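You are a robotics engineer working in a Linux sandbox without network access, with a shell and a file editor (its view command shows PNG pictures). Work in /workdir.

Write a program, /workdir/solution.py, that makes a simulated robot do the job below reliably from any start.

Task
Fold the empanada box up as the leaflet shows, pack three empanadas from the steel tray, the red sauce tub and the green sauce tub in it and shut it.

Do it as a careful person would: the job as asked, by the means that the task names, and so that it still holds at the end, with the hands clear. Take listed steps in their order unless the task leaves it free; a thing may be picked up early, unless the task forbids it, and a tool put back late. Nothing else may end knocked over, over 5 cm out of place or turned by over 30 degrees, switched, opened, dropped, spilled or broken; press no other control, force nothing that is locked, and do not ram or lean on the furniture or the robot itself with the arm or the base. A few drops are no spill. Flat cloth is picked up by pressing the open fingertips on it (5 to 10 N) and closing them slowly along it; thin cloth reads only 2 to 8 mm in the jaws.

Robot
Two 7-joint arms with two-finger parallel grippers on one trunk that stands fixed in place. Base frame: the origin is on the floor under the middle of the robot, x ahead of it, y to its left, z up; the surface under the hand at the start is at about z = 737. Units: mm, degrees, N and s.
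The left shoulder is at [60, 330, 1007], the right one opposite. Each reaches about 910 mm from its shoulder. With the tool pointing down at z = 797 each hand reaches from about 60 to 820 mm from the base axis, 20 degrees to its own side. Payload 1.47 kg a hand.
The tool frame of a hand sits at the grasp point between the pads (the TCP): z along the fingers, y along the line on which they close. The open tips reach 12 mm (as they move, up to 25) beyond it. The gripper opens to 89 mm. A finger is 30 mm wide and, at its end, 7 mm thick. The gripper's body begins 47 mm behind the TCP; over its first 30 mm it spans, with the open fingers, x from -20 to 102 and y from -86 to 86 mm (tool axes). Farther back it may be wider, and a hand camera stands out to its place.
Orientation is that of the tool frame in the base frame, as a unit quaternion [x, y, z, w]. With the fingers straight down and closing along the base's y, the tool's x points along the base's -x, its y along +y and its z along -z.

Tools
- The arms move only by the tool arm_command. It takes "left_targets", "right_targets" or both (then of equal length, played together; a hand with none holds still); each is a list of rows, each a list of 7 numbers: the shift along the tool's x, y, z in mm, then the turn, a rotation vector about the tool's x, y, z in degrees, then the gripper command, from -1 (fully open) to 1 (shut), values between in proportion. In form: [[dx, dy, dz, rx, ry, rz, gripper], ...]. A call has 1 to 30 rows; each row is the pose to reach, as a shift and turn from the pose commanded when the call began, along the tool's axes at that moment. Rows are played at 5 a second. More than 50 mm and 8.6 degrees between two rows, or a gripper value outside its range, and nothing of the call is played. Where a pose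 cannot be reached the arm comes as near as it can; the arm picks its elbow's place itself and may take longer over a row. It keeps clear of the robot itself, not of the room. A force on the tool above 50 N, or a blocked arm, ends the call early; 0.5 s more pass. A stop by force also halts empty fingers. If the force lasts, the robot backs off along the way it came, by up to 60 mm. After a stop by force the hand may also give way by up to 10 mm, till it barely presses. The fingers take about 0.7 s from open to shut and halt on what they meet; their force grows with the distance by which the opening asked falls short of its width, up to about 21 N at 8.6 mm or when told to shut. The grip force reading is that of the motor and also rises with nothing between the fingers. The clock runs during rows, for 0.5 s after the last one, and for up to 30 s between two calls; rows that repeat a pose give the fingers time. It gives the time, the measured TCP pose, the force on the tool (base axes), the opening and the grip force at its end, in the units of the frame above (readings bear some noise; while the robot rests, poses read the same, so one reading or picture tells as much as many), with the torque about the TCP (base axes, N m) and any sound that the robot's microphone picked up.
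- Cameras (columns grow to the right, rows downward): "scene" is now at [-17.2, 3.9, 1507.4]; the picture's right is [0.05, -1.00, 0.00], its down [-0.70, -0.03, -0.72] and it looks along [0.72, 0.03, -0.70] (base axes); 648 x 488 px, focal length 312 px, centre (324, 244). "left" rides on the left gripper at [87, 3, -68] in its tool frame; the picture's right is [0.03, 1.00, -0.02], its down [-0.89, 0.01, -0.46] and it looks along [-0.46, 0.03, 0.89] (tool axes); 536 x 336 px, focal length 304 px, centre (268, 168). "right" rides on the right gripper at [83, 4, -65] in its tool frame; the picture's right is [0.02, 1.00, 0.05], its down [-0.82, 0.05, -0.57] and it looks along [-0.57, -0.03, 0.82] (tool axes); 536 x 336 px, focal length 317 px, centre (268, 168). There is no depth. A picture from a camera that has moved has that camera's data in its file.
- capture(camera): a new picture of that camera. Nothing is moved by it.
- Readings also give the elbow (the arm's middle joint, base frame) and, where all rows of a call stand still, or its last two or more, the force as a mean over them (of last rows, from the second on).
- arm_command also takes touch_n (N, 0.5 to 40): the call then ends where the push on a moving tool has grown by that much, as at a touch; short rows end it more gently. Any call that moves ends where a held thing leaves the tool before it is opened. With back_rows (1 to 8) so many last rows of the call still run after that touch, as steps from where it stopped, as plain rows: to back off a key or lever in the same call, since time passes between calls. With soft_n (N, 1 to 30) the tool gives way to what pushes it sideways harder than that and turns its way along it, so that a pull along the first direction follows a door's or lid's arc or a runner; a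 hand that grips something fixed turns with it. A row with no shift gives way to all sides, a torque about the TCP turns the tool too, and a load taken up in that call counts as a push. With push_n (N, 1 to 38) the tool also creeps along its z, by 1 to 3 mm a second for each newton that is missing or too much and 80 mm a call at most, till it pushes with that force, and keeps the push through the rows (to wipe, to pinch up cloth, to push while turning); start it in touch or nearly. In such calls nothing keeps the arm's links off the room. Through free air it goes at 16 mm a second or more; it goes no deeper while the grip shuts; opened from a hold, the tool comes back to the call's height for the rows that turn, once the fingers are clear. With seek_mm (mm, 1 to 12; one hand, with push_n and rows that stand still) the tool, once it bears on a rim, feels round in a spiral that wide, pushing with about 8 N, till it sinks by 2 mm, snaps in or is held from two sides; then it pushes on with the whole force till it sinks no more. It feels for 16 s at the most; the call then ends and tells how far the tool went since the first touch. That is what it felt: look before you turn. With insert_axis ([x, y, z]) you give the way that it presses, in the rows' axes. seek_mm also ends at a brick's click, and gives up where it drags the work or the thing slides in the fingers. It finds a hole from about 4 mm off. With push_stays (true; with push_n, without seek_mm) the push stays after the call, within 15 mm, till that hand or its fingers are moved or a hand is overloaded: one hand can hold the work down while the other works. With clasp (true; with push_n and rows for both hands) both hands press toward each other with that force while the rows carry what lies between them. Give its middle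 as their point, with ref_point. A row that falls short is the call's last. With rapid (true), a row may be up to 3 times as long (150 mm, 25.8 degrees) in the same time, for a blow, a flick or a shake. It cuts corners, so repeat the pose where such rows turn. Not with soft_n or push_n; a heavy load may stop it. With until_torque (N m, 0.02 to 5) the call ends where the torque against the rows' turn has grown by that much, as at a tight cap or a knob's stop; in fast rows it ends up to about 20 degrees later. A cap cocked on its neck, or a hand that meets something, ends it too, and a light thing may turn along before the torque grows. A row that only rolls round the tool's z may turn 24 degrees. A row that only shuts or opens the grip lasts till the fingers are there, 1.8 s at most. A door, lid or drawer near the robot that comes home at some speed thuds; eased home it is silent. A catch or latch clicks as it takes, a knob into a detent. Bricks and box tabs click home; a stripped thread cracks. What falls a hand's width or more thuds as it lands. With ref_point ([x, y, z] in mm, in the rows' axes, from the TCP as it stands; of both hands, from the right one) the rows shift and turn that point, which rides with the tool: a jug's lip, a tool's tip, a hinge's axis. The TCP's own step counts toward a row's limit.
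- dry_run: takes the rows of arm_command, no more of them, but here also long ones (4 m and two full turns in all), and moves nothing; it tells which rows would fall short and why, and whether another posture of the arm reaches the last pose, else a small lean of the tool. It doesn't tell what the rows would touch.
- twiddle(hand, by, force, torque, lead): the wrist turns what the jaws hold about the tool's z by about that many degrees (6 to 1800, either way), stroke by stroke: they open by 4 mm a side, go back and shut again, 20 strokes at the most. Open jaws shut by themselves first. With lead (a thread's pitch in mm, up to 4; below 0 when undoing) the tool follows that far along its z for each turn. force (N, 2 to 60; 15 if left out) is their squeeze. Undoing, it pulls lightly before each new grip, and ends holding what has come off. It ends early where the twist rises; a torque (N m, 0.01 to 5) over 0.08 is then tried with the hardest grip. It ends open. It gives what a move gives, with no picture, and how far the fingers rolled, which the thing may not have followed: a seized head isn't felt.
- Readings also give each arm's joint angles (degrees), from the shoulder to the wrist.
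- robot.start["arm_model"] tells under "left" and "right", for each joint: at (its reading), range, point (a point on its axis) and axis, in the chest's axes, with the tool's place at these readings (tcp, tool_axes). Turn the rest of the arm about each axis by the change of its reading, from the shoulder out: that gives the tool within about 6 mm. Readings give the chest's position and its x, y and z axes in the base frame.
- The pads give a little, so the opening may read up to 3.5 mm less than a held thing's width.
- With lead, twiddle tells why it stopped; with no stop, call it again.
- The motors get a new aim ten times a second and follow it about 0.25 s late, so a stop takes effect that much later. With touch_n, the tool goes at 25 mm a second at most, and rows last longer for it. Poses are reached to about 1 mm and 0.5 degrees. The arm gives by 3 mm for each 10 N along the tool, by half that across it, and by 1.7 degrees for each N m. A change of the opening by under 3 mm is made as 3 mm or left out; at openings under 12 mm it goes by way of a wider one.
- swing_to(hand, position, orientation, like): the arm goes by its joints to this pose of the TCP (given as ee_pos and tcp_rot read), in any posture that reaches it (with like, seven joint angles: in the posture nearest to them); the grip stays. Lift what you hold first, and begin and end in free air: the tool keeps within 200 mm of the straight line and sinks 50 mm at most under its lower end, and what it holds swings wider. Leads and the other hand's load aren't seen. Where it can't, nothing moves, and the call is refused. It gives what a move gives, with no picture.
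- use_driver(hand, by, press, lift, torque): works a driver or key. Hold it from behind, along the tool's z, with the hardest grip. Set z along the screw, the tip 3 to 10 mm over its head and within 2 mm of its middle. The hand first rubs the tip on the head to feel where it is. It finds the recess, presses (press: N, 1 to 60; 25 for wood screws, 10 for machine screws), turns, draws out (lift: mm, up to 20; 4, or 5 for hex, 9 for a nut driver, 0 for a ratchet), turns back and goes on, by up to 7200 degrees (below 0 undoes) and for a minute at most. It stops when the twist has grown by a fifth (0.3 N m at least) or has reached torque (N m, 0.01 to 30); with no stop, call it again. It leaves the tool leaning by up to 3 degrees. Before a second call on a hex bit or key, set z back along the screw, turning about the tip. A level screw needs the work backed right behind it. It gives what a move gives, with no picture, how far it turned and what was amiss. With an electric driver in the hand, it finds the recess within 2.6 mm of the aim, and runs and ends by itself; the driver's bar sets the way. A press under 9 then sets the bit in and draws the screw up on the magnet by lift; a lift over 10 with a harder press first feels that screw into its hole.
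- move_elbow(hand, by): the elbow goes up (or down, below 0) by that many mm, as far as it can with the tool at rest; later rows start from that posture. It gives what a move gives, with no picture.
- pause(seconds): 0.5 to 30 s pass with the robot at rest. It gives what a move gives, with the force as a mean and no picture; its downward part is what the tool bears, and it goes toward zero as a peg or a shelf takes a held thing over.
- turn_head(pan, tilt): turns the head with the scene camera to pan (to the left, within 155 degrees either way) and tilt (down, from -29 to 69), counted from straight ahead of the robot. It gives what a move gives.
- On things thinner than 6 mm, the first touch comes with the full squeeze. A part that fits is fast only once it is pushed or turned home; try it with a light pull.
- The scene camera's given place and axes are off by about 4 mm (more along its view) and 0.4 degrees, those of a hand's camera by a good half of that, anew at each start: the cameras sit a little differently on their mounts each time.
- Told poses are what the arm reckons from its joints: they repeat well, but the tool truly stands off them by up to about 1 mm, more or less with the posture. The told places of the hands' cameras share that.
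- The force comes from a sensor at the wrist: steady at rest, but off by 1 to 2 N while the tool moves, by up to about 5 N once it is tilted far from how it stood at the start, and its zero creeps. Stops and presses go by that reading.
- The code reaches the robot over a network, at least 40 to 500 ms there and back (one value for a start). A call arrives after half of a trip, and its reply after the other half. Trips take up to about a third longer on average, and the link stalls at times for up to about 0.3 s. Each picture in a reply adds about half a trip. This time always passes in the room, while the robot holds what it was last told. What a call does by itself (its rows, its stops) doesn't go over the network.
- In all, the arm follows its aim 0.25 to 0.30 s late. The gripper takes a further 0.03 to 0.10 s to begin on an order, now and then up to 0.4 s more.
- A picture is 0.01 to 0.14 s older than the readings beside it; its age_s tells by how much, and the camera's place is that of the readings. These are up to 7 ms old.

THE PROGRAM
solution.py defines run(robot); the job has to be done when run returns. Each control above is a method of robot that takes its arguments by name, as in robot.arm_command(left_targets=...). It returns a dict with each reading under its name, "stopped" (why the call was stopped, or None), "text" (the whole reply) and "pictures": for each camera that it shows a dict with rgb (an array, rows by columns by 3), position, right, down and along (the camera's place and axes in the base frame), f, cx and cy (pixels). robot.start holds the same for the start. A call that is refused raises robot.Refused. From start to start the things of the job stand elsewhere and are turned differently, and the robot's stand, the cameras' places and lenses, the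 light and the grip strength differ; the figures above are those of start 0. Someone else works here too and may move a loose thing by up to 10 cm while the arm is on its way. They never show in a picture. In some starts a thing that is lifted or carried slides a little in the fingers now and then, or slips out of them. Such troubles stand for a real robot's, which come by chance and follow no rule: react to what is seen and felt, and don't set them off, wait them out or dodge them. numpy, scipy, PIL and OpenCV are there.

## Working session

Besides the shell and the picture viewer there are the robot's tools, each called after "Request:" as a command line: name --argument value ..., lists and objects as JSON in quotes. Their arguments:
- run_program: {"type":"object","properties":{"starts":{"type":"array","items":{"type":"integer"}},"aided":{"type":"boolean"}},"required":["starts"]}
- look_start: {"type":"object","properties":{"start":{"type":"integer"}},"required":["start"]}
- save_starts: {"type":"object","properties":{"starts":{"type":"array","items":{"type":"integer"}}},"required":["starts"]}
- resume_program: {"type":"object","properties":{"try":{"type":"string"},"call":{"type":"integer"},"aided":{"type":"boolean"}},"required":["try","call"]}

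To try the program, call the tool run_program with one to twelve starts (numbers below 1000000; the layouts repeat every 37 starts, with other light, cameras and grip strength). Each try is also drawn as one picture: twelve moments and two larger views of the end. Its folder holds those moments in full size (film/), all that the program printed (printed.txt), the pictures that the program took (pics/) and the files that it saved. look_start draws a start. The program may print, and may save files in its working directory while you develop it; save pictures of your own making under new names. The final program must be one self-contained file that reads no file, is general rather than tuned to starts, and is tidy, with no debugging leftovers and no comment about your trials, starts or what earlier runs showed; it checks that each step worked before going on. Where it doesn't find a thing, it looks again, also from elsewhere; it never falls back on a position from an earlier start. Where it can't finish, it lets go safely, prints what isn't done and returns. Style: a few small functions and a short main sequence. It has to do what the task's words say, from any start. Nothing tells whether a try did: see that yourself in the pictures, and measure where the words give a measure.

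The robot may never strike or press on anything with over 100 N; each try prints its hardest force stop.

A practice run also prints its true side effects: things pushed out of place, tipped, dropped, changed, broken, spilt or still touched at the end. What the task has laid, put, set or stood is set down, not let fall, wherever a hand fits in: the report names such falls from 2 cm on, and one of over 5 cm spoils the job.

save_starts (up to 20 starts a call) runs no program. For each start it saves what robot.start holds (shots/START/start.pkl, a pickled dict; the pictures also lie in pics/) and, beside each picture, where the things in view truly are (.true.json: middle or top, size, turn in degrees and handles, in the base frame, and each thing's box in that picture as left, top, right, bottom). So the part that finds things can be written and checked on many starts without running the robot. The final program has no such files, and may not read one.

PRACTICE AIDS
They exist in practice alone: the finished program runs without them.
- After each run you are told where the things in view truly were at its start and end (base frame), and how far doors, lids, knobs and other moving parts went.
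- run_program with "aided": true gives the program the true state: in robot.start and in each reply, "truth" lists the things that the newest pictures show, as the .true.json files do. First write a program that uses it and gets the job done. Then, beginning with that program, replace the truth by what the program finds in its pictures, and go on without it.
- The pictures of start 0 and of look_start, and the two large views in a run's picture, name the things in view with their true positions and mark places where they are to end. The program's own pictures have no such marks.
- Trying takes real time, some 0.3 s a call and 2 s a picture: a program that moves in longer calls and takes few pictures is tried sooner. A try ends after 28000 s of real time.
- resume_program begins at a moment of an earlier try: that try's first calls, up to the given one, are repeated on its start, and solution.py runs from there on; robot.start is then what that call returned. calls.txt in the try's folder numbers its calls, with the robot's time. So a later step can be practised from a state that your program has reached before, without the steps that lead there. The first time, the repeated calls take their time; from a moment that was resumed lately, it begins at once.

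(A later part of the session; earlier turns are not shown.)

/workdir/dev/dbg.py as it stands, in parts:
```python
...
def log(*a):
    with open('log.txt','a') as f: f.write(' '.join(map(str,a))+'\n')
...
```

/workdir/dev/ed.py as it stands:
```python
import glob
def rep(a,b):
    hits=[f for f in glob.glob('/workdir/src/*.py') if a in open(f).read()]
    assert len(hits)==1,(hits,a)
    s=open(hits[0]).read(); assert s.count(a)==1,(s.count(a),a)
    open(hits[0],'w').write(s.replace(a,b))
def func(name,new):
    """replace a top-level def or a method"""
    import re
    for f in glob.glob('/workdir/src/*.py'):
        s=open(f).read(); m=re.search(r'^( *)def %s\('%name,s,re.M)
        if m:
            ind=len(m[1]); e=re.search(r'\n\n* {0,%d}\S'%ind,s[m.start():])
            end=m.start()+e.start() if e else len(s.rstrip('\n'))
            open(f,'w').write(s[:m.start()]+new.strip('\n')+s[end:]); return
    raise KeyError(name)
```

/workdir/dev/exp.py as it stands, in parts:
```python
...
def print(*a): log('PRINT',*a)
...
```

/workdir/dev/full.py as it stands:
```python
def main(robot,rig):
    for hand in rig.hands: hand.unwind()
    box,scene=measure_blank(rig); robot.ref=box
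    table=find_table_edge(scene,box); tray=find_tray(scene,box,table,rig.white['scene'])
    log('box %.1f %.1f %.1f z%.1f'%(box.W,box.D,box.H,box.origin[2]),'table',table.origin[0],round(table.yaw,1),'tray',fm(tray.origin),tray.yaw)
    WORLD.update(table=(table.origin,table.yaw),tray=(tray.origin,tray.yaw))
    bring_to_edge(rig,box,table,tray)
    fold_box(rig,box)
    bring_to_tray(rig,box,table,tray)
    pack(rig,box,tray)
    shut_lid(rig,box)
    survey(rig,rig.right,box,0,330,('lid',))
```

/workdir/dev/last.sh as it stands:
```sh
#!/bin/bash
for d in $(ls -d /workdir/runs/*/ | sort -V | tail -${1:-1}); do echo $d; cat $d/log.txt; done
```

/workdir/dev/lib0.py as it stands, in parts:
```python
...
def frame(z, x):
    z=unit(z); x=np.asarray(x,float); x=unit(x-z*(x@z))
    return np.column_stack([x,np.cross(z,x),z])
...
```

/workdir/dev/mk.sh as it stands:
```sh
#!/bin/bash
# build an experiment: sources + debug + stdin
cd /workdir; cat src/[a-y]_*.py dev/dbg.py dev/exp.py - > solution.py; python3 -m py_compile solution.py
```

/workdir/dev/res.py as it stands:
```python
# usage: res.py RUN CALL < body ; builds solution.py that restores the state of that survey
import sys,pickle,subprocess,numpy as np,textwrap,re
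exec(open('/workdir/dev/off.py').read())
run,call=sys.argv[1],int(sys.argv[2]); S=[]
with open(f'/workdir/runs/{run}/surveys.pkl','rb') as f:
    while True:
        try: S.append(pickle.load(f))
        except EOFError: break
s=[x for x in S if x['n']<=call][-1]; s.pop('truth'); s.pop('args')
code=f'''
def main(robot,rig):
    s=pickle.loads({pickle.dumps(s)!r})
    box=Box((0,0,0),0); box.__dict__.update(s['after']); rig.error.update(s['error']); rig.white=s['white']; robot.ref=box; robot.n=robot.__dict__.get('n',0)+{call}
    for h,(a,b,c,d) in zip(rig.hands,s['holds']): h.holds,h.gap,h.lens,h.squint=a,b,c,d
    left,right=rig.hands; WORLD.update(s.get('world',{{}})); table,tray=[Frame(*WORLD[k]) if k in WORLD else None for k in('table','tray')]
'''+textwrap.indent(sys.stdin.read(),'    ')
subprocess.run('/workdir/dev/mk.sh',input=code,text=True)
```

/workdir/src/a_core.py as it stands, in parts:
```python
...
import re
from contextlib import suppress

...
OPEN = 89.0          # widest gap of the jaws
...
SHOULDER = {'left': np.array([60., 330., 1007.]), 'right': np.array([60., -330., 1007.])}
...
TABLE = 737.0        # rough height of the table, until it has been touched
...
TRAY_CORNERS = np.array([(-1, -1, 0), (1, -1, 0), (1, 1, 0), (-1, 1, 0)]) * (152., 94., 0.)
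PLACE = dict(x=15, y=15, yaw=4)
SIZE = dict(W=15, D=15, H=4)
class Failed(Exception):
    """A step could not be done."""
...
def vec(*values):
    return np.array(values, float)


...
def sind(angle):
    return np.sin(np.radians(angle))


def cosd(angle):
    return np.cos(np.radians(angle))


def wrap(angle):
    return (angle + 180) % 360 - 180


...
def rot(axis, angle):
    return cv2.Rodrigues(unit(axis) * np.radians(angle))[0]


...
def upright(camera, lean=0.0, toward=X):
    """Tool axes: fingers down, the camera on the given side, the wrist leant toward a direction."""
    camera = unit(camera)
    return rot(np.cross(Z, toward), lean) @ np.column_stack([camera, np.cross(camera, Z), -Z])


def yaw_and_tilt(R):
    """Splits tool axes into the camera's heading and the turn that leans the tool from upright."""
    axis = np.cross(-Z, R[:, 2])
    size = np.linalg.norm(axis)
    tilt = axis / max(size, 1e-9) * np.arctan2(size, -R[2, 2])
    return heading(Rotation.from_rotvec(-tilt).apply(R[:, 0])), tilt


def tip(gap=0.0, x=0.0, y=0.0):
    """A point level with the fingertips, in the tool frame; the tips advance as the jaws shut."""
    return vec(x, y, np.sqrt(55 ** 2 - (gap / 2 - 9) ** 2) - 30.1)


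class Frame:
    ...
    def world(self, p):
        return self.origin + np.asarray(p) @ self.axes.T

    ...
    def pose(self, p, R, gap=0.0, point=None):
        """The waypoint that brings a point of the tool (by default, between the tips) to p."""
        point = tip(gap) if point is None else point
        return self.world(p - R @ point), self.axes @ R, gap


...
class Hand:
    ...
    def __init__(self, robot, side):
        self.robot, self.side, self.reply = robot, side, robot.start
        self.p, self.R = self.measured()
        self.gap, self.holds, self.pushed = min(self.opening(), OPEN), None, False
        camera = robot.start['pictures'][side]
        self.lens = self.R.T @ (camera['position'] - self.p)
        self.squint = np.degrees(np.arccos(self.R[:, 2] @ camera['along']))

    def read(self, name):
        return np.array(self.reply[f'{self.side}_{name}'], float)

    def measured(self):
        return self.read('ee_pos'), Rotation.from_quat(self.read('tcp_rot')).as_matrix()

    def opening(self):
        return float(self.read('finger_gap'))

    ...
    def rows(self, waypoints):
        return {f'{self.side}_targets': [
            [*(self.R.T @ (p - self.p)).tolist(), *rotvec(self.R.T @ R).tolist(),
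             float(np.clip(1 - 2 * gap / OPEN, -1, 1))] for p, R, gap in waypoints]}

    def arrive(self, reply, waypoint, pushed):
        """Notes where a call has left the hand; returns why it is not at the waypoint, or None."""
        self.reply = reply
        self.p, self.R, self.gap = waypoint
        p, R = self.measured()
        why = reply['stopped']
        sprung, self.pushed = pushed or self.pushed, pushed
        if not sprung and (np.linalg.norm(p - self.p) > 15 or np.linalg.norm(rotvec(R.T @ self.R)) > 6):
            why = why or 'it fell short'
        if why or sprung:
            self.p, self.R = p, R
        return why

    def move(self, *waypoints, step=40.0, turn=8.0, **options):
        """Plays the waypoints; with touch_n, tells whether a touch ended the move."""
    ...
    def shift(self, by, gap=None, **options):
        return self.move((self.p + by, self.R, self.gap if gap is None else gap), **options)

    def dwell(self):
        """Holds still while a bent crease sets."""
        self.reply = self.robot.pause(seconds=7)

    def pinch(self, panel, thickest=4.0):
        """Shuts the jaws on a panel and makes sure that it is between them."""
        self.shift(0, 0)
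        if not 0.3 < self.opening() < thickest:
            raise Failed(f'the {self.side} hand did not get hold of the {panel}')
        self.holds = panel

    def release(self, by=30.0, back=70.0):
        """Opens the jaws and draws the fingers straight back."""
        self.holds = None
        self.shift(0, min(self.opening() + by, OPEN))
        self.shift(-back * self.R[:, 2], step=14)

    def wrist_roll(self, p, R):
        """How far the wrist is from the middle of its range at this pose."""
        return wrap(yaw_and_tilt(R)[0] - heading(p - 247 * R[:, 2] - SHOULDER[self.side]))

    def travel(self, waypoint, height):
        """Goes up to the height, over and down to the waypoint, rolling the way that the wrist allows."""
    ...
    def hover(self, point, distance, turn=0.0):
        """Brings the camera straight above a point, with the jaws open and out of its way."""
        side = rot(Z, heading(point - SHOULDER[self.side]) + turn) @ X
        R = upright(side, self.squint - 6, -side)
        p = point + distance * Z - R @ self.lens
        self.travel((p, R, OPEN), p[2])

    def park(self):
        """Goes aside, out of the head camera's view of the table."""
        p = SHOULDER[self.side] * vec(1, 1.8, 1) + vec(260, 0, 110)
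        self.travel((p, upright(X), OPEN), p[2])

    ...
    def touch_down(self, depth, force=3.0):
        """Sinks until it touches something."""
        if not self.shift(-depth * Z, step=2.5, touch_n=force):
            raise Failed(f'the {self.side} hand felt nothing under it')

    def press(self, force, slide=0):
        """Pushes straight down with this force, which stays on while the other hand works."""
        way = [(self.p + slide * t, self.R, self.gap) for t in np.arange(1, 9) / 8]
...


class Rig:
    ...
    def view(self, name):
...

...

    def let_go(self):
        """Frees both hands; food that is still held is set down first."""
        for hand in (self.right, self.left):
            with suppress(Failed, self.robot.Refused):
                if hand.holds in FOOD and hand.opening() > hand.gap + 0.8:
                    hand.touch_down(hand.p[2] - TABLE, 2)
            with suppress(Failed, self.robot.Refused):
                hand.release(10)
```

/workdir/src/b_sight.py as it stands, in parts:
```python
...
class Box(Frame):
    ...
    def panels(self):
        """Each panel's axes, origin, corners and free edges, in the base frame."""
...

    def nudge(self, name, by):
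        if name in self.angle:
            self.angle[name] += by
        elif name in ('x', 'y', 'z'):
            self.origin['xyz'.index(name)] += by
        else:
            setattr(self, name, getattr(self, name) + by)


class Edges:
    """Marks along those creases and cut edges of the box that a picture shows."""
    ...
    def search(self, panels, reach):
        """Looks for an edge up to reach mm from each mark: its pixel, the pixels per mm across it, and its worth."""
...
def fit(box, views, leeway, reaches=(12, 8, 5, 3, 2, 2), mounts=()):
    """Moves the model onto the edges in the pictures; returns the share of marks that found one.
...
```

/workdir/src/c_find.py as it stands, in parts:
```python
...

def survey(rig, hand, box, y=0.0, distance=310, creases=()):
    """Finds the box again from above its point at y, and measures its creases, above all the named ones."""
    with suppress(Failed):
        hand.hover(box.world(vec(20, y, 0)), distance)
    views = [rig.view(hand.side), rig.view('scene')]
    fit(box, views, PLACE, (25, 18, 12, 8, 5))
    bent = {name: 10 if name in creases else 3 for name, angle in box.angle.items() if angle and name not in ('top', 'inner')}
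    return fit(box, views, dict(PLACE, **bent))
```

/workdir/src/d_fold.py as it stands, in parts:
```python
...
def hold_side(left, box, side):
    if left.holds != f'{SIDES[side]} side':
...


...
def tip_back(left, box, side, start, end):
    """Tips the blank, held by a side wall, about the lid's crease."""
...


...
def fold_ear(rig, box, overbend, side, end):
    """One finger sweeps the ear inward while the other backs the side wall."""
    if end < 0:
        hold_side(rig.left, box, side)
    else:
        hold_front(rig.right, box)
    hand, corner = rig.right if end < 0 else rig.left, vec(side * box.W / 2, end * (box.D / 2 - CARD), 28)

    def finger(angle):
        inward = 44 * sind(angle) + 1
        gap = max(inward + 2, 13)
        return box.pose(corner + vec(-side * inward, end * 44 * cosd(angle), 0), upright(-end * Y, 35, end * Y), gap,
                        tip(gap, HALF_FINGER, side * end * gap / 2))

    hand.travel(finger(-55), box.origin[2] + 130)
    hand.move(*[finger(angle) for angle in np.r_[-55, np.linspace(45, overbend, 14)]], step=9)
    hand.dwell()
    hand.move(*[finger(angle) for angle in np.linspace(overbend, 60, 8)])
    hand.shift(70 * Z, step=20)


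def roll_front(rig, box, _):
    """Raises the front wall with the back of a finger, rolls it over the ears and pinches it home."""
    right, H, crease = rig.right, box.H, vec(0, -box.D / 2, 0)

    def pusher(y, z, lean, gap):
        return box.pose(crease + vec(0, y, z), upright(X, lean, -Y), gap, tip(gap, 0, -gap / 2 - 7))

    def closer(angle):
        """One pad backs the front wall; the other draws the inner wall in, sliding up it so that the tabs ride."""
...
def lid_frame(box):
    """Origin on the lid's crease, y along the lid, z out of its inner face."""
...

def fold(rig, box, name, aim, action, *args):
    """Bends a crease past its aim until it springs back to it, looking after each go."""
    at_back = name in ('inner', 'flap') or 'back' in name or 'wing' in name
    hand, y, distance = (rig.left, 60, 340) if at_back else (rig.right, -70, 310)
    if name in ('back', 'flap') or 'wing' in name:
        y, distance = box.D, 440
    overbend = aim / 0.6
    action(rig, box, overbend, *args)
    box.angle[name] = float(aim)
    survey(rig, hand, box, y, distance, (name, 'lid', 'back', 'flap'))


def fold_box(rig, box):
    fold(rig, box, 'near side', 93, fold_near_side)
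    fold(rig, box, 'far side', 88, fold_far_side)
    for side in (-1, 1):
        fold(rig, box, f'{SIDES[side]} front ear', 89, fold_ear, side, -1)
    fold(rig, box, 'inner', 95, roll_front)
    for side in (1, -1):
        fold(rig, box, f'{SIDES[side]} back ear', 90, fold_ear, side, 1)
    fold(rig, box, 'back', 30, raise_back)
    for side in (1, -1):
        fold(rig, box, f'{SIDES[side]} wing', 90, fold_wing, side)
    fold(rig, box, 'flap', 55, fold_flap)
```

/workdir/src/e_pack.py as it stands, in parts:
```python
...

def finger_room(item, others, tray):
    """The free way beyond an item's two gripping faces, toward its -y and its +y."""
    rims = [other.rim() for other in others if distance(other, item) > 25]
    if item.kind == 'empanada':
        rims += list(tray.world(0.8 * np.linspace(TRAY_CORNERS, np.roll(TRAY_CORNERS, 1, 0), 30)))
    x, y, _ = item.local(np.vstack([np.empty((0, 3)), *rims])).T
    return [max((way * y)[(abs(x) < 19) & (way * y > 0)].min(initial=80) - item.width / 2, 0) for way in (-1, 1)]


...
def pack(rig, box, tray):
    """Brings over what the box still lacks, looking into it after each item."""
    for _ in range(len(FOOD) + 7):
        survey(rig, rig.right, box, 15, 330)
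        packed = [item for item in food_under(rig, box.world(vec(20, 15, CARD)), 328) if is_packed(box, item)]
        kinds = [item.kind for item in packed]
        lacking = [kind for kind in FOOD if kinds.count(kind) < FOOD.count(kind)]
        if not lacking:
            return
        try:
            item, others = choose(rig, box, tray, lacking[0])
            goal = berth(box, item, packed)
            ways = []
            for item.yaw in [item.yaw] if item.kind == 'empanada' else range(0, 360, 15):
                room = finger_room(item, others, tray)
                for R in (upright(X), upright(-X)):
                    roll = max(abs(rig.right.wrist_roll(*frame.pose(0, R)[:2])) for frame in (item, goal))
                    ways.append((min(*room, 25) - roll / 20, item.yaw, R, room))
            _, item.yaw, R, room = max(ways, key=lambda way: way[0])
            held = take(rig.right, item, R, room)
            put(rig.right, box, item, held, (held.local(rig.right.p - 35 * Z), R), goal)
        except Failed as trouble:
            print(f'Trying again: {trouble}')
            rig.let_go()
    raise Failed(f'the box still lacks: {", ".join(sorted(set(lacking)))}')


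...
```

```bash
cd /workdir && python3 - <<'E'
exec(open('dev/ed.py').read())
rep("PLACE = dict(","""SET = 0.59           # share of a bend that a crease keeps
LINKED = {'front': dict(top=1, inner=1), 'back': dict(lid=0.5)}   # creases that bend along with another
PLACE = dict(""")
func('swing','''
def swing(box, views, name):
    """Sets a crease to the angle at which the pictures show most of the box's edges."""
    def score(angle):
        box.bend(name, angle)
        return sum((e.search(box.panels(), 3)[2] - 0.6 * e.seen).sum() for e in [Edges(box, view) for view in views])

    box.bend(name, max(np.arange(-40., 121, 4), key=score))
''')
rep('''    def nudge(self, name, by):''','''    def bend(self, name, angle):
        for crease, share in {name: 1.0, **LINKED.get(name, {})}.items():
            self.angle[crease] = share * angle

    def nudge(self, name, by):''')
func('survey','''
def survey(rig, hand, box, y=0.0, distance=310, creases=()):
    """Finds the box again from above its point at y; the named creases may stand at any angle."""
    with suppress(Failed):
        hand.hover(box.world(vec(20, y, 0)), distance)
    views = [rig.view(hand.side), rig.view('scene')]
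    fit(box, views, PLACE, (25, 18, 12, 8, 5))
    for name in creases:
        swing(box, views, name)
    bent = {name: 6 if name in creases else 3 for name, angle in box.angle.items()
            if angle and name not in LINKED['front']}
    return fit(box, views, dict(PLACE, **bent))
''')
rep("        self.reply = reply\n","        self.reply = reply\n        self.clicks += (reply.get('heard') or '').count('click')\n")
rep("self.gap, self.holds, self.pushed = min(self.opening(), OPEN), None, False","self.gap, self.holds, self.pushed, self.clicks = min(self.opening(), OPEN), None, False, 0")
func('roll_front','''
def raise_front(rig, box):
    """Gets the back of a finger under the front wall, stands it up and tips its inner part over the ears."""
    right, H, r = rig.right, box.H, 2 * box.H - 12

    def pusher(y, z, lean=25, gap=H - 6):
        return box.pose(vec(0, y - box.D / 2, z), upright(X, lean, -Y), gap, tip(gap, 0, -gap / 2 - 7))

    right.travel(pusher(-2 * H - 15, 56, 45, 0), box.origin[2] + 160)
    tip_back(rig.left, box, 1, 0, 15)
    right.move(pusher(-2 * H + 24, 56, 45, 0), step=10)
    tip_back(rig.left, box, 1, 15, 0)
    way = [pusher(-r * cosd(a), r * sind(a), np.interp(a, (50, 90), (45, 25)), np.interp(a, (50, 90), (0, H - 6)))
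           for a in range(42, 91, 6)]
    right.move(*way, *[pusher(3 + (H - 9) * cosd(a), H + 2 + (H - 18) * sind(a)) for a in range(90, -1, -15)], step=8)


def roll_front(rig, box, _):
    """Rolls the front wall over the ears and pinches its foot home."""
    right, H = rig.right, box.H

    def closer(angle, off=0):
        """One pad backs the front wall, the other draws the inner wall in."""
        r, lean = H - np.interp(angle, (0, 60), (15, 10)), np.interp(angle, (0, 60), (25, 0))
        gap = (5 + r * cosd(angle)) / cosd(lean)
        return box.pose(vec(0, 4 + r * cosd(angle) - box.D / 2, H + 3 - r * sind(angle)) + off,
                        upright(X, lean, -Y), gap, tip(gap, 0, -gap / 2))

    def foot(gap, lean=0):
        return box.pose(vec(0, -1 - box.D / 2, 7), upright(X, lean, -Y), gap, tip(gap, 0, max(gap, 7) / 2))

    if box.angle['front'] < 30:
        raise_front(rig, box)
    else:
        hold_side(rig.left, box, 1)
        right.travel(closer(0, vec(0, -50, 20)), box.origin[2] + 150)
    right.move(*[closer(angle) for angle in range(10, 61, 10)], foot(24), foot(14), step=8)
    right.move(foot(0), foot(0), foot(0), foot(0, 5), foot(0), turn=2)
    right.pinch('front wall', 8.5)
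    right.dwell()
    right.release()


def seat_tabs(rig, box):
    """Presses on the rolled wall until both tabs have clicked into their slots."""
    right = rig.right
    for x, force in ((0, 10), (-50, 18), (50, 18), (0, 30)):
        right.travel(box.pose(vec(x, 3.5 - box.D / 2, box.H + 16), upright(X, 15, -X)), box.origin[2] + 110)
        right.touch_down(22)
        right.press(force)
        right.shift(40 * Z, step=10)
        if right.clicks + rig.left.clicks >= 2:
            return rig.left.release()
    raise Failed('the tabs did not click home')
''')
rep('''    def finger(angle):
        inward = 44 * sind(angle) + 1
''','''    def finger(angle, wide=0):
        inward = 44 * sind(angle) + 1 - wide
''')
rep("finger(-55), box.origin[2] + 130","finger(-45, 35), box.origin[2] + 130")
rep("np.r_[-55, np.linspace(45, overbend, 14)]","np.linspace(45, overbend, 14)")
func('fold','''
def fold(rig, box, name, aim, action, *args):
    """Bends a crease past its aim, so that it springs back to it, and looks whether it has."""
    on_lid = name in ('back', 'flap') or 'wing' in name
    hand, y, distance = ((rig.left, box.D, 440) if on_lid else (rig.left, 60, 340) if 'back' in name
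                         else (rig.right, -70, 310))
    overbend = aim / SET
    for slack in (6, 8, 10, 15):
        with rig.attempt():
            action(rig, box, overbend, *args)
            box.bend(name, aim)
        survey(rig, hand, box, y, distance, (name, 'flap') if 'wing' in name else (name,))
        if box.angle[name] > aim - slack:
            return
        if box.angle[name] > 0.8 * aim:
            overbend = min(overbend * aim / box.angle[name], 160)
    raise Failed(f'the {name} did not stay folded')
''')
rep("    def let_go(self):",'''    @contextmanager
    def attempt(self):
        """Frees the hands if the step within goes wrong, so that it can be tried again."""
        try:
            yield
        except Failed as trouble:
            print(f'Trying again: {trouble}.')
            self.let_go()

    def let_go(self):''')
rep("from contextlib import suppress","from contextlib import contextmanager, suppress")
rep("        try:\n            item, others","        with rig.attempt():\n            item, others")
rep('''        except Failed as trouble:
            print(f'Trying again: {trouble}')
            rig.let_go()
''','')
rep("    fold(rig, box, 'inner', 95, roll_front)\n","    fold(rig, box, 'front', 88, roll_front)\n    seat_tabs(rig, box)\n")
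rep("'near side', 93,","'near side', 90,")
rep("'far side', 88,","'far side', 85,")
rep("front ear', 89,","front ear', 87,")
E
dev/mk.sh < dev/full.py
```

```text
(no output)
```

Request:
run_program --starts '[0,5,8]' --aided true

```text
start 0: the program ran to its end; ended at 522 s after 258 calls; force stops 0; side effects: none; picture: runs/056_start0/film.png
truly, at the start (base frame, mm): empanada box middle [548.0, 227.0, 738.0], turned -10.0 degrees; empanada middle [579.0, -161.0, 755.0], turned -111.0 degrees; empanada box inside top [548.0, 228.0, 739.0], turned -10.0 degrees; empanada middle [715.0, -198.0, 755.0], turned -110.0 degrees; empanada middle [636.0, -212.0, 755.0], turned -120.0 degrees; sauce tub middle [495.0, -203.0, 755.0], turned -88.0 degrees; sauce tub middle [521.0, -99.0, 755.0], turned -156.0 degrees; empanada box left side middle [416.0, 249.0, 738.0], turned to 0.0 degrees (shut 90.0, open 0.0); empanada box left front ear middle [396.0, 128.0, 738.0], turned to -0.0 degrees (shut 90.0, open 0.0); empanada box front wall middle [527.0, 104.0, 738.0], turned to -0.0 degrees (shut 90.0, open 0.0); empanada box wall top middle [522.0, 74.0, 738.0], turned to -0.0 degrees (shut 90.0, open 0.0); empanada box inner wall middle [516.0, 45.0, 738.0], turned to -0.0 degrees (shut 90.0, open 0.0); steel tray middle [615.0, -180.0, 743.0], turned -104.0 degrees; empanada box left back ear middle [437.0, 370.0, 738.0], turned to 0.0 degrees (shut 90.0, open 0.0); empanada box back wall middle [569.0, 349.0, 738.0], turned to -0.0 degrees (shut 90.0, open 0.0); empanada box right side middle [679.0, 204.0, 738.0], turned to 0.0 degrees (shut 90.0, open 0.0)
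truly, at the end (base frame, mm): empanada box middle [448.0, 318.0, 738.0], turned 9.0 degrees; empanada middle [579.0, -161.0, 755.0], turned -111.0 degrees; empanada box inside top [448.0, 319.0, 739.0], turned 9.0 degrees; empanada middle [715.0, -198.0, 755.0], turned -110.0 degrees; empanada middle [636.0, -212.0, 755.0], turned -120.0 degrees; sauce tub middle [495.0, -203.0, 755.0], turned -88.0 degrees; sauce tub middle [521.0, -99.0, 755.0], turned -156.0 degrees; empanada box wall top middle [463.0, 226.0, 794.0], turned to 86.6 degrees (shut 90.0, open 0.0); empanada box inner wall middle [462.0, 228.0, 767.0], turned to 92.7 degrees (shut 90.0, open 0.0); empanada box front wall middle [463.0, 223.0, 766.0], turned to 89.5 degrees (shut 90.0, open 0.0); empanada box left side middle [344.0, 302.0, 766.0], turned to 90.1 degrees (shut 90.0, open 0.0); empanada box right side middle [552.0, 335.0, 766.0], turned to 89.8 degrees (shut 90.0, open 0.0); empanada box left back ear middle [358.0, 399.0, 766.0], turned to 88.7 degrees (shut 90.0, open 0.0); empanada box right back ear middle [508.0, 423.0, 766.0], turned to 88.4 degrees (shut 90.0, open 0.0); empanada box back wall middle [429.0, 438.0, 751.0], turned to 27.9 degrees (shut 90.0, open 0.0); empanada box lid flap middle [396.0, 647.0, 857.0], turned to 1.1 degrees (shut 90.0, open 0.0)
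truly, parts that move: empanada box left side turns from 90 (shut) to 0 (open) degrees: 0 at the start, 0 to 153.6 on the way, 90.1 at the end; empanada box left front ear turns from 90 (shut) to 0 (open) degrees: -0 at the start, -42.7 to 145.2 on the way, 89.6 at the end; empanada box front wall turns from 90 (shut) to 0 (open) degrees: -0 at the start, -9.9 to 90.5 on the way, 89.5 at the end; empanada box wall top turns from 90 (shut) to 0 (open) degrees: -0 at the start, -3.7 to 98.9 on the way, 86.6 at the end; empanada box inner wall turns from 90 (shut) to 0 (open) degrees: -0 at the start, -3 to 102.4 on the way, 92.7 at the end; empanada box left back ear turns from 90 (shut) to 0 (open) degrees: 0 at the start, -42.8 to 150.7 on the way, 88.7 at the end; empanada box back wall turns from 90 (shut) to 0 (open) degrees: -0 at the start, -4.7 to 90.4 on the way, 27.9 at the end; empanada box right side turns from 90 (shut) to 0 (open) degrees: 0 at the start, -0.1 to 143.9 on the way, 89.8 at the end

start 5: the program ran to its end; ended at 696 s after 327 calls; force stops 0; side effects: none; picture: runs/056_start5/film.png
truly, at the start (base frame, mm): empanada box middle [426.0, 419.0, 734.0], turned -11.0 degrees; empanada middle [517.0, -15.0, 753.0], turned -134.0 degrees; empanada box inside top [426.0, 420.0, 735.0], turned -11.0 degrees; empanada middle [467.0, 32.0, 753.0], turned -128.0 degrees; empanada middle [568.0, -61.0, 753.0], turned -127.0 degrees; sauce tub middle [419.0, 91.0, 753.0], turned 116.0 degrees; sauce tub middle [383.0, 29.0, 753.0], turned -111.0 degrees; steel tray middle [494.0, 5.0, 739.0], turned -130.0 degrees; empanada box front wall middle [403.0, 308.0, 734.0], turned to -0.0 degrees (shut 90.0, open 0.0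); empanada box back wall middle [448.0, 529.0, 734.0], turned to -0.0 degrees (shut 90.0, open 0.0); empanada box left side middle [288.0, 447.0, 734.0], turned to 0.0 degrees (shut 90.0, open 0.0); empanada box wall top middle [398.0, 282.0, 734.0], turned to -0.0 degrees (shut 90.0, open 0.0); empanada box right side middle [563.0, 391.0, 734.0], turned to 0.0 degrees (shut 90.0, open 0.0); empanada box inner wall middle [393.0, 256.0, 734.0], turned to -0.0 degrees (shut 90.0, open 0.0); empanada box left front ear middle [265.0, 332.0, 734.0], turned to -0.0 degrees (shut 90.0, open 0.0); empanada box left back ear middle [311.0, 556.0, 734.0], turned to 0.0 degrees (shut 90.0, open 0.0)
truly, at the end (base frame, mm): empanada box middle [361.0, 388.0, 734.0], turned 7.0 degrees; empanada box inside top [361.0, 389.0, 735.0], turned 7.0 degrees; sauce tub middle [419.0, 91.0, 753.0], turned 116.0 degrees; empanada box wall top middle [372.0, 302.0, 783.0], turned to 86.1 degrees (shut 90.0, open 0.0); empanada box inner wall middle [372.0, 305.0, 759.0], turned to 93.0 degrees (shut 90.0, open 0.0); empanada box front wall middle [372.0, 300.0, 758.0], turned to 89.5 degrees (shut 90.0, open 0.0); empanada box left side middle [246.0, 373.0, 758.0], turned to 89.9 degrees (shut 90.0, open 0.0); empanada box right side middle [475.0, 402.0, 758.0], turned to 91.1 degrees (shut 90.0, open 0.0); empanada box left back ear middle [261.0, 462.0, 758.0], turned to 89.1 degrees (shut 90.0, open 0.0); empanada box right back ear middle [438.0, 484.0, 758.0], turned to 88.9 degrees (shut 90.0, open 0.0); empanada box back wall middle [347.0, 498.0, 742.0], turned to 18.7 degrees (shut 90.0, open 0.0); empanada box left lid wing middle [223.0, 580.0, 802.0], turned to 89.3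 degrees (shut 90.0, open 0.0); empanada box lid middle [334.0, 598.0, 782.0], turned to 4.1 degrees (shut 90.0, open 0.0); empanada box lid flap middle [321.0, 696.0, 813.0], turned to -27.7 degrees (shut 90.0, open 0.0); empanada box right lid wing middle [448.0, 609.0, 802.0], turned to 83.7 degrees (shut 90.0, open 0.0); steel tray middle [494.0, 5.0, 739.0], turned -130.0 degrees
truly, parts that move: empanada box front wall turns from 90 (shut) to 0 (open) degrees: -0 at the start, -7.9 to 90.5 on the way, 89.5 at the end; empanada box back wall turns from 90 (shut) to 0 (open) degrees: -0 at the start, -3.4 to 90.5 on the way, 18.7 at the end; empanada box left side turns from 90 (shut) to 0 (open) degrees: 0 at the start, 0 to 150 on the way, 89.9 at the end; empanada box wall top turns from 90 (shut) to 0 (open) degrees: -0 at the start, -3.1 to 99.1 on the way, 86.1 at the end; empanada box right side turns from 90 (shut) to 0 (open) degrees: 0 at the start, -4.3 to 142.3 on the way, 91.1 at the end; empanada box inner wall turns from 90 (shut) to 0 (open) degrees: -0 at the start, -2.7 to 106.3 on the way, 93 at the end; empanada box left front ear turns from 90 (shut) to 0 (open) degrees: -0 at the start, -27.7 to 148.1 on the way, 89.6 at the end; empanada box left back ear turns from 90 (shut) to 0 (open) degrees: 0 at the start, -27.7 to 151.1 on the way, 89.1 at the end

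start 8: the program ran to its end; ended at 428 s after 217 calls; force stops 0; side effects: none; picture: runs/056_start8/film.png
truly, at the start (base frame, mm): empanada box middle [432.0, 319.0, 734.0], turned 19.0 degrees; empanada middle [499.0, -57.0, 751.0], turned -72.0 degrees; empanada box inside top [432.0, 320.0, 735.0], turned 19.0 degrees; empanada middle [440.0, -97.0, 751.0], turned 110.0 degrees; empanada middle [361.0, -97.0, 751.0], turned 124.0 degrees; sauce tub middle [572.0, -132.0, 752.0], turned -146.0 degrees; sauce tub middle [565.0, -18.0, 752.0], turned -107.0 degrees; steel tray middle [469.0, -91.0, 739.0], turned 101.0 degrees; empanada box front wall middle [473.0, 198.0, 734.0], turned to -0.0 degrees (shut 90.0, open 0.0); empanada box right side middle [554.0, 360.0, 734.0], turned to 0.0 degrees (shut 90.0, open 0.0); empanada box wall top middle [483.0, 168.0, 734.0], turned to -0.0 degrees (shut 90.0, open 0.0); empanada box left side middle [310.0, 278.0, 734.0], turned to 0.0 degrees (shut 90.0, open 0.0); empanada box back wall middle [391.0, 441.0, 734.0], turned to -0.0 degrees (shut 90.0, open 0.0); empanada box right front ear middle [594.0, 243.0, 734.0], turned to -0.0 degrees (shut 90.0, open 0.0); empanada box inner wall middle [493.0, 138.0, 734.0], turned to -0.0 degrees (shut 90.0, open 0.0); empanada box left front ear middle [350.0, 160.0, 734.0], turned to -0.0 degrees (shut 90.0, open 0.0)
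truly, at the end (base frame, mm): empanada box middle [361.0, 361.0, 734.0], turned 2.0 degrees; empanada box inside top [361.0, 362.0, 735.0], turned 2.0 degrees; empanada middle [361.0, -97.0, 751.0], turned 124.0 degrees; empanada box wall top middle [364.0, 264.0, 792.0], turned to 87.0 degrees (shut 90.0, open 0.0); empanada box inner wall middle [364.0, 267.0, 764.0], turned to 92.3 degrees (shut 90.0, open 0.0); empanada box front wall middle [364.0, 262.0, 763.0], turned to 89.6 degrees (shut 90.0, open 0.0); empanada box lid flap middle [348.0, 734.0, 734.0], turned to 1.3 degrees (shut 90.0, open 0.0); empanada box left side middle [261.0, 357.0, 763.0], turned to 90.0 degrees (shut 90.0, open 0.0); empanada box right side middle [460.0, 364.0, 763.0], turned to 90.1 degrees (shut 90.0, open 0.0); empanada box lid middle [352.0, 613.0, 734.0], turned to -0.0 degrees (shut 90.0, open 0.0); empanada box right back ear middle [428.0, 460.0, 763.0], turned to 89.1 degrees (shut 90.0, open 0.0); empanada box left back ear middle [287.0, 456.0, 763.0], turned to 87.9 degrees (shut 90.0, open 0.0); empanada box left lid wing middle [232.0, 613.0, 734.0], turned to 0.5 degrees (shut 90.0, open 0.0); empanada box right lid wing middle [472.0, 621.0, 734.0], turned to 0.6 degrees (shut 90.0, open 0.0); empanada box back wall middle [356.0, 489.0, 734.0], turned to 0.0 degrees (shut 90.0, open 0.0); box leaflet middle [733.0, 305.0, 865.0], turned -90.0 degrees
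truly, parts that move: empanada box front wall turns from 90 (shut) to 0 (open) degrees: -0 at the start, -9.4 to 90.4 on the way, 89.6 at the end; empanada box right side turns from 90 (shut) to 0 (open) degrees: 0 at the start, -0.1 to 144 on the way, 90.1 at the end; empanada box wall top turns from 90 (shut) to 0 (open) degrees: -0 at the start, -2.8 to 91.6 on the way, 87 at the end; empanada box left side turns from 90 (shut) to 0 (open) degrees: 0 at the start, 0 to 154.1 on the way, 90 at the end; empanada box back wall turns from 90 (shut) to 0 (open) degrees: -0 at the start, -1.2 to 9.7 on the way, 0 at the end; empanada box right front ear turns from 90 (shut) to 0 (open) degrees: -0 at the start, -4.5 to 146.9 on the way, 89.6 at the end; empanada box inner wall turns from 90 (shut) to 0 (open) degrees: -0 at the start, -2.2 to 104 on the way, 92.3 at the end; empanada box left front ear turns from 90 (shut) to 0 (open) degrees: -0 at the start, -44.5 to 149 on the way, 89.6 at the end
```

```bash
cd /workdir && dev/last.sh 3 | grep -v "survey.*)$"
```

```text
/workdir/runs/056_start0/
box 209.7 190.5 55.9 z737.0 table 367.0 11.4 tray 615.2,-181.6,745.0 -18
172 #87 survey q0.81 at(451,315,8) err(0.5,1.1,-0.3) ns=88/90 nfe=0/-20CHEAT nbe=0/-20CHEAT
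218 #106 survey q0.94 at(451,316,9) err(0.1,0.2,0.4) fs=84/84
247 #117 survey q0.93 at(451,316,9) err(0.1,0.4,0.3) nfe=85/86
282 #133 survey q0.88 at(450,317,9) err(0.8,1.3,0.3) fs=87/90 ffe=85/86
PRINT Trying again: the right hand did not get hold of the front wall.
317 #151 survey q0.92 at(448,317,9) err(0.2,1.4,-0.2) front=53/51 top=52/52 inner=52/56 fs=85/85
348 #166 survey q0.82 at(447,317,9) err(0.1,1.2,-0.3) front=90/90 top=88/79CHEAT inner=88/100CHEAT nfe=86/90 fs=87/90 ffe=85/90
SOUND an, tilt: [14.1, 52.1]|heard: click, click
357 #170 r -5.4,-90.4,84.9 F -1.9,-1.7,10.8 g0  {'heard': 'click, click'} box(447,317,738)y9 t0 fw=90 iw=92 lfe=90 ls=90 rbe=-1 rfe=90 rs=90 wt=87
391 #187 survey q0.94 at(447,317,9) err(0.1,0.9,-0.5) top=79/88CHEAT inner=100/93 ffe=85/90 fbe=86/89
421 #198 survey q0.90 at(447,317,9) err(0.1,0.6,-0.5) inner=100/93 nbe=87/89 ffe=85/90
466 #214 survey q0.90 at(447,318,10) err(0.1,0.9,0.5) inner=100/93 back=25/29 lid=3/-2 ffe=85/90
PRINT Trying again: the left hand could not go on: it fell short.
477 #222 survey q0.87 at(447,318,10) err(-0.1,1.0,0.6) inner=100/92 ffe=85/90 fw=0/0
PRINT Trying again: the left hand could not go on: it fell short.
491 #233 survey q0.85 at(447,318,10) err(-0.1,0.2,0.6) inner=100/92 fw=1/?
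PRINT Trying again: the left hand could not go on: it fell short.
506 #244 survey q0.86 at(447,318,10) err(-0.2,0.5,0.6) inner=100/92 fw=1/?
PRINT Trying again: the left hand could not go on: it fell short.
519 #255 survey q0.86 at(448,318,9) err(0.8,0.3,0.3) inner=100/93 fw=1/?
#255 FAIL main:1289 > fold_box:998 > fold:984 Failed('the far wing did not stay folded')
left [ 509.  667. 1062.] J [-67.  69.  70.  21.  -5. 125.  -8.] F [ 0.2  0.3 -0.8]
right [463. 226. 845.] J [ 46.  53.  14.  59. -12.  69.  50.] F [-0.1 -0.2  0.1]
519 #258 look end bw=28 box(448,318,738)y9 t0 iw=93 lbe=89 lf=1 rbe=88
pinches [2.0, 2.0, 2.0, 11.5, 2.0, 6.4, 6.4, 6.4, 6.4, 6.4]
/workdir/runs/056_start5/
box 231.0 175.7 48.6 z732.9 table 291.0 11.6 tray 497.4,8.3,740.9 -39
190 #101 survey q0.81 at(363,383,9) err(1.1,0.3,0.0) ns=86/88 nfe=0/-13CHEAT nbe=0/-13CHEAT
238 #120 survey q0.95 at(362,383,9) err(0.7,0.1,0.1) fs=83/83
264 #131 survey q0.93 at(363,383,9) err(0.7,0.3,-0.0) nfe=93/87
300 #147 survey q0.92 at(362,383,9) err(1.0,-0.4,0.0) nfe=94/87 fs=86/90 ffe=93/87
342 #164 survey q0.95 at(360,385,9) err(0.7,0.2,0.1) front=89/90 top=92/79CHEAT inner=92/100CHEAT
SOUND an, tilt: [13.9, 52.0]|heard: click, click
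351 #168 r -6.0,-82.7,78.3 F -2.2,-2.3,11.1 g0  {'heard': 'click, click'} box(360,385,734)y9 t0 fw=90 iw=92 lfe=90 ls=90 rbe=-2 rfe=90 rlw=1 rs=90 wt=87
388 #185 survey q0.95 at(360,385,8) err(-0.2,-0.3,-0.4) top=79/88CHEAT inner=100/93 fbe=86/89
418 #196 survey q0.90 at(360,385,8) err(0.3,-0.6,-0.3) inner=100/93 nbe=87/89
464 #212 survey q0.90 at(361,386,8) err(0.9,-0.6,0.2) inner=100/93 back=35/37 lid=8/6
501 #227 survey q0.94 at(360,386,8) err(0.2,-0.7,0.1) inner=100/93 back=33/33 flap=-27/-26 fw=82/?
540 #242 survey q0.93 at(360,386,8) err(0.2,-0.4,0.1) inner=100/93 back=29/28 fw=81/?
576 #255 survey q0.85 at(360,386,8) err(-0.2,-0.8,0.1) inner=100/93 back=24/22 flap=-13/-28CHEAT fw=84/84
PRINT Trying again: the left hand could not go on: it fell short.
591 #264 survey q0.91 at(361,385,8) err(1.1,-0.6,0.2) inner=100/92CHEAT nw=-3/?
632 #281 survey q0.92 at(360,386,8) err(0.5,-0.8,0.2) TILT1 nw=88/89
PRINT Trying again: the left hand could not go on: it fell short.
644 #289 survey q0.85 at(360,386,8) err(0.8,-0.2,0.1) flap=-29/-28
PRINT Trying again: the left hand could not go on: it fell short.
662 #301 survey q0.97 at(360,386,8) err(0.4,0.1,0.1) flap=-29/?
PRINT Trying again: the left hand could not go on: it fell short.
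677 #312 survey q0.86 at(360,386,8) err(0.7,-0.3,0.2) flap=-29/-28
PRINT Trying again: the left hand could not go on: it fell short.
694 #324 survey q0.97 at(361,388,7) err(0.9,0.0,-0.3) back=19/19 flap=-29/?
#324 FAIL main:1289 > fold_box:999 > fold:984 Failed('the flap did not stay folded')
left [ 309.  528. 1075.] J [-160.   67.  148.  143.  -44.   81.   40.] F [0.1 1.  0. ]
right [371. 302. 841.] J [-98. -66. 134.  46.  42.  80.  42.] F [-0.1  1.  -0.2]
694 #327 look end bw=19 box(361,388,734)y7 t0 iw=93 lbe=89 llw=89 l=4 lf=-28 rbe=89 rlw=84 rs=91 wt=86
pinches [2.1, 2.1, 2.1, 6.5, 6.5, 2.1, 2.1, 2.1, 6.5, 2.1, 6.5, 6.5, 6.5]
/workdir/runs/056_start8/
box 199.4 197.6 58.2 z733.0 table 227.0 1.0 tray 473.7,-90.0,741.0 12
164 #87 survey q0.81 at(358,360,2) err(0.6,-1.0,0.1) ns=89/90 nfe=0/-21CHEAT nbe=0/-21CHEAT
209 #106 survey q0.95 at(358,360,2) err(0.4,-1.5,0.2) TILT1 fs=82/84
235 #117 survey q0.96 at(358,360,2) err(0.5,-1.2,0.1) nfe=88/88
270 #133 survey q0.88 at(359,361,2) err(0.6,-0.9,0.1) fs=87/90 ffe=85/87
313 #150 survey q0.88 at(360,362,2) err(0.8,0.5,0.1) front=90/90 top=92/78CHEAT inner=92/101CHEAT ffe=85/90
SOUND an, tilt: [14.0, 52.1]|heard: click, click
323 #154 r -6.1,-93.6,87.4 F -2.4,-1.6,9.4 g0  {'heard': 'click, click'} box(360,362,734)y2 t0 fw=90 iw=92 lbe=-20 lfe=90 ls=90 rfe=90 rlw=1 rs=90 wt=88
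358 #171 survey q0.91 at(360,361,2) err(-0.2,-0.6,0.2) top=78/88CHEAT inner=101/92CHEAT ffe=85/90 fbe=86/89
387 #182 survey q0.91 at(361,361,2) err(0.8,-0.8,0.2) nbe=86/88 ffe=85/90
PRINT Trying again: the left hand could not go on: it fell short.
398 #190 survey q0.89 at(361,361,2) err(0.2,-1.1,0.1) back=0/0 ffe=85/90
PRINT Trying again: the left hand could not go on: it fell short.
408 #198 survey q0.88 at(361,361,2) err(0.5,-1.0,0.1) back=0/0
PRINT Trying again: the left hand could not go on: it fell short.
417 #206 survey q0.87 at(361,361,2) err(0.5,-1.1,0.2) back=0/0
PRINT Trying again: the left hand could not go on: it fell short.
426 #214 survey q0.90 at(361,361,2) err(0.4,-1.1,0.1) back=0/0
#214 FAIL main:1289 > fold_box:996 > fold:984 Failed('the back did not stay folded')
left [ 340.  779. 1011.] J [-77.  61.  38.  25.  -3. 132. -45.] F [-0.8  0.  -0.3]
right [ 363.  262. 1029.] J [-106.  -61.  115.   22.   57.  108.   51.] F [-0.3  0.5 -0.6]
426 #217 look end box(361,361,734)y2 t0 lbe=88 lf=1 rbe=89 wt=87
pinches [1.9, 1.9, 1.9, 6.5, 6.5]
```

```bash
cd /workdir && python3 - <<'E'
exec(open('dev/ed.py').read())
func('travel','''
    def route(self, waypoint, height):
        """The way up to the height and over the waypoint, rolling in the direction that the wrist allows."""
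        p, R, gap = waypoint
        ends = []
        for q, axes in ((self.p, self.R), (p, R)):
            (yaw, tilt), roll = yaw_and_tilt(axes), self.wrist_roll(q, axes)
            ends.append(np.r_[q[:2], max(q[2], height), wrap(yaw - roll) + roll, tilt])
        route = [(e[:3], Rotation.from_rotvec(e[4:]).as_matrix() @ upright(rot(Z, e[3]) @ X), gap)
                 for e in np.linspace(*ends, 2 + int(abs(ends[1][3] - ends[0][3]) // 64))]
        return [(*route[0][:2], self.gap), *route[1:]]

    def travel(self, waypoint, height):
        self.move(*self.route(waypoint, height))
        self.p, self.R = self.measured()
        self.move(waypoint, step=30)
''')
func('unwind','''
    def unwind(self):
        """Takes a posture in which all joints are far from their stops."""
        aside = 35 * np.sign(SHOULDER[self.side][1])
        p, R = SHOULDER[self.side] + rot(Z, aside) @ vec(400, 0, 110), upright(rot(Z, aside) @ X)
        self.reply = self.robot.swing_to(hand=self.side, position=p.tolist(), like=[-100 - aside, 38, 130, 110, -27, 92, 30],
                                         orientation=Rotation.from_matrix(R).as_quat().tolist())
        self.p, self.R = self.measured()
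''')
E
python3 dev/res.py 056_start0 198 <<'E'
right.release(); right.park(); right.unwind(); left.unwind()
log(left.read('joint angles'),left.read('elbow'),right.read('joint angles'),right.read('elbow'))
def dry(way,h):
    w=left.route(way[0],h)+way
    r=robot.dry_run(**left.rows(w)); return r,len(w)
def roll(frame,crease,axis,spot,R,a0,a1):
    t=rot(axis,a0)
    return [frame.pose(crease+t@(spot-60*R[:,2]),t@R,56)]+[frame.pose(crease+rot(axis,a)@spot,rot(axis,a)@R,0) for a in np.linspace(a0,a1,7)]
box.bend('back',22)
for side in (1,-1):
    r,n=dry(roll(lid_frame(box),vec(side*(box.W/2-4),box.D-47,0),-side*Y,side*(box.H-8)*X,upright(X,90,Y),0,157),1037)
    log(n,{k:v for k,v in r.items() if k not in('truth',)})
E
```

```text
(no output)
```

Request:
resume_program --try "056_start0" --call 198 --aided false

```text
start 0: the program ran to its end; ended at 428 s after 9 calls; force stops 0; side effects: none; picture: runs/057_start0/film.png
truly, at the start (base frame, mm): empanada box middle [548.0, 227.0, 738.0], turned -10.0 degrees; empanada middle [579.0, -161.0, 755.0], turned -111.0 degrees; empanada box inside top [548.0, 228.0, 739.0], turned -10.0 degrees; empanada middle [715.0, -198.0, 755.0], turned -110.0 degrees; empanada middle [636.0, -212.0, 755.0], turned -120.0 degrees; sauce tub middle [495.0, -203.0, 755.0], turned -88.0 degrees; sauce tub middle [521.0, -99.0, 755.0], turned -156.0 degrees; empanada box left side middle [416.0, 249.0, 738.0], turned to 0.0 degrees (shut 90.0, open 0.0); empanada box left front ear middle [396.0, 128.0, 738.0], turned to -0.0 degrees (shut 90.0, open 0.0); empanada box front wall middle [527.0, 104.0, 738.0], turned to -0.0 degrees (shut 90.0, open 0.0); empanada box wall top middle [522.0, 74.0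, 738.0], turned to -0.0 degrees (shut 90.0, open 0.0); empanada box inner wall middle [516.0, 45.0, 738.0], turned to -0.0 degrees (shut 90.0, open 0.0); steel tray middle [615.0, -180.0, 743.0], turned -104.0 degrees; empanada box left back ear middle [437.0, 370.0, 738.0], turned to 0.0 degrees (shut 90.0, open 0.0); empanada box back wall middle [569.0, 349.0, 738.0], turned to -0.0 degrees (shut 90.0, open 0.0); empanada box right side middle [679.0, 204.0, 738.0], turned to 0.0 degrees (shut 90.0, open 0.0)
truly, at the end (base frame, mm): empanada box middle [447.0, 317.0, 738.0], turned 9.0 degrees; empanada middle [579.0, -161.0, 755.0], turned -111.0 degrees; empanada box inside top [447.0, 318.0, 739.0], turned 9.0 degrees; empanada middle [636.0, -212.0, 755.0], turned -120.0 degrees; sauce tub middle [521.0, -99.0, 755.0], turned -156.0 degrees; empanada box wall top middle [463.0, 224.0, 794.0], turned to 87.0 degrees (shut 90.0, open 0.0); empanada box left back ear middle [357.0, 397.0, 766.0], turned to 89.0 degrees (shut 90.0, open 0.0); empanada box inner wall middle [462.0, 227.0, 767.0], turned to 92.2 degrees (shut 90.0, open 0.0); empanada box front wall middle [463.0, 222.0, 766.0], turned to 89.5 degrees (shut 90.0, open 0.0); empanada box left side middle [344.0, 300.0, 766.0], turned to 90.1 degrees (shut 90.0, open 0.0); empanada box right front ear middle [538.0, 237.0, 766.0], turned to 89.6 degrees (shut 90.0, open 0.0); empanada box right back ear middle [507.0, 422.0, 766.0], turned to 88.6 degrees (shut 90.0, open 0.0); empanada box back wall middle [427.0, 439.0, 738.0], turned to -0.0 degrees (shut 90.0, open 0.0); empanada box right side middle [551.0, 334.0, 766.0], turned to 89.9 degrees (shut 90.0, open 0.0); empanada box lid middle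 [407.0, 558.0, 738.0], turned to 0.0 degrees (shut 90.0, open 0.0); empanada box left lid wing middle [284.0, 542.0, 738.0], turned to 0.7 degrees (shut 90.0, open 0.0)
truly, parts that move: empanada box left side turns from 90 (shut) to 0 (open) degrees: 0 at the start, 0 to 153.6 on the way, 90.1 at the end; empanada box left front ear turns from 90 (shut) to 0 (open) degrees: -0 at the start, -42.7 to 145.2 on the way, 89.6 at the end; empanada box front wall turns from 90 (shut) to 0 (open) degrees: -0 at the start, -9.9 to 90.5 on the way, 89.5 at the end; empanada box wall top turns from 90 (shut) to 0 (open) degrees: -0 at the start, -3.7 to 98.9 on the way, 87 at the end; empanada box inner wall turns from 90 (shut) to 0 (open) degrees: -0 at the start, -3 to 102.4 on the way, 92.2 at the end; empanada box left back ear turns from 90 (shut) to 0 (open) degrees: 0 at the start, -42.8 to 150.7 on the way, 89 at the end; empanada box back wall turns from 90 (shut) to 0 (open) degrees: -0 at the start, -1.3 to 9.8 on the way, -0 at the end; empanada box right side turns from 90 (shut) to 0 (open) degrees: 0 at the start, -0.1 to 143.9 on the way, 89.9 at the end
```

```bash
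cd /workdir && dev/last.sh | cut -c1-1200
```

```text
/workdir/runs/057_start0/
#204 FAIL main:1291 > park:231 > travel:217 > move:178 Failed('the right hand could not go on: it fell short')
left [401. 375. 980.] J [-144.   54.  142.  155.  -43.   56.   33.] F [ 0.4 -0.7 -0.2]
right [462. 222. 990.] J [ 51.  58.  12.  25. -10.  97.  47.] F [ 0.3 -0.5  0. ]
427 #207 look end 
pinches None
```

```bash
cd /workdir && python3 - <<'E'
exec(open('dev/ed.py').read())
rep("self.travel((p, R, OPEN), p[2])","self.travel((p, R, OPEN), min(p[2], TABLE + 190))")
rep("self.travel((p, upright(X), OPEN), p[2])","self.travel((p, upright(X), OPEN), TABLE + 190)")
E
cat > /tmp/b.py <<'E'
right.release(); right.park(); right.unwind(); left.unwind()
log(left.read('joint angles'),left.read('elbow'),right.read('joint angles'),right.read('elbow'))
def dry(way,h):
    w=left.route(way[0],h)+way
    r=robot.dry_run(**left.rows(w)); return r,len(w)
def roll(frame,crease,axis,spot,R,a0,a1):
    t=rot(axis,a0)
    return [frame.pose(crease+t@(spot-60*R[:,2]),t@R,56)]+[frame.pose(crease+rot(axis,a)@spot,rot(axis,a)@R,0) for a in np.linspace(a0,a1,7)]
E
(cat /tmp/b.py; cat <<'E'
box.bend('back',22)
for side in (1,-1):
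    r,n=dry(roll(lid_frame(box),vec(side*(box.W/2-4),box.D-47,0),-side*Y,side*(box.H-8)*X,upright(X,90,Y),0,157),1037)
    log(n,{k:v for k,v in r.items() if k not in('truth',)})
E
) | python3 dev/res.py 056_start0 198
```

```text
(no output)
```

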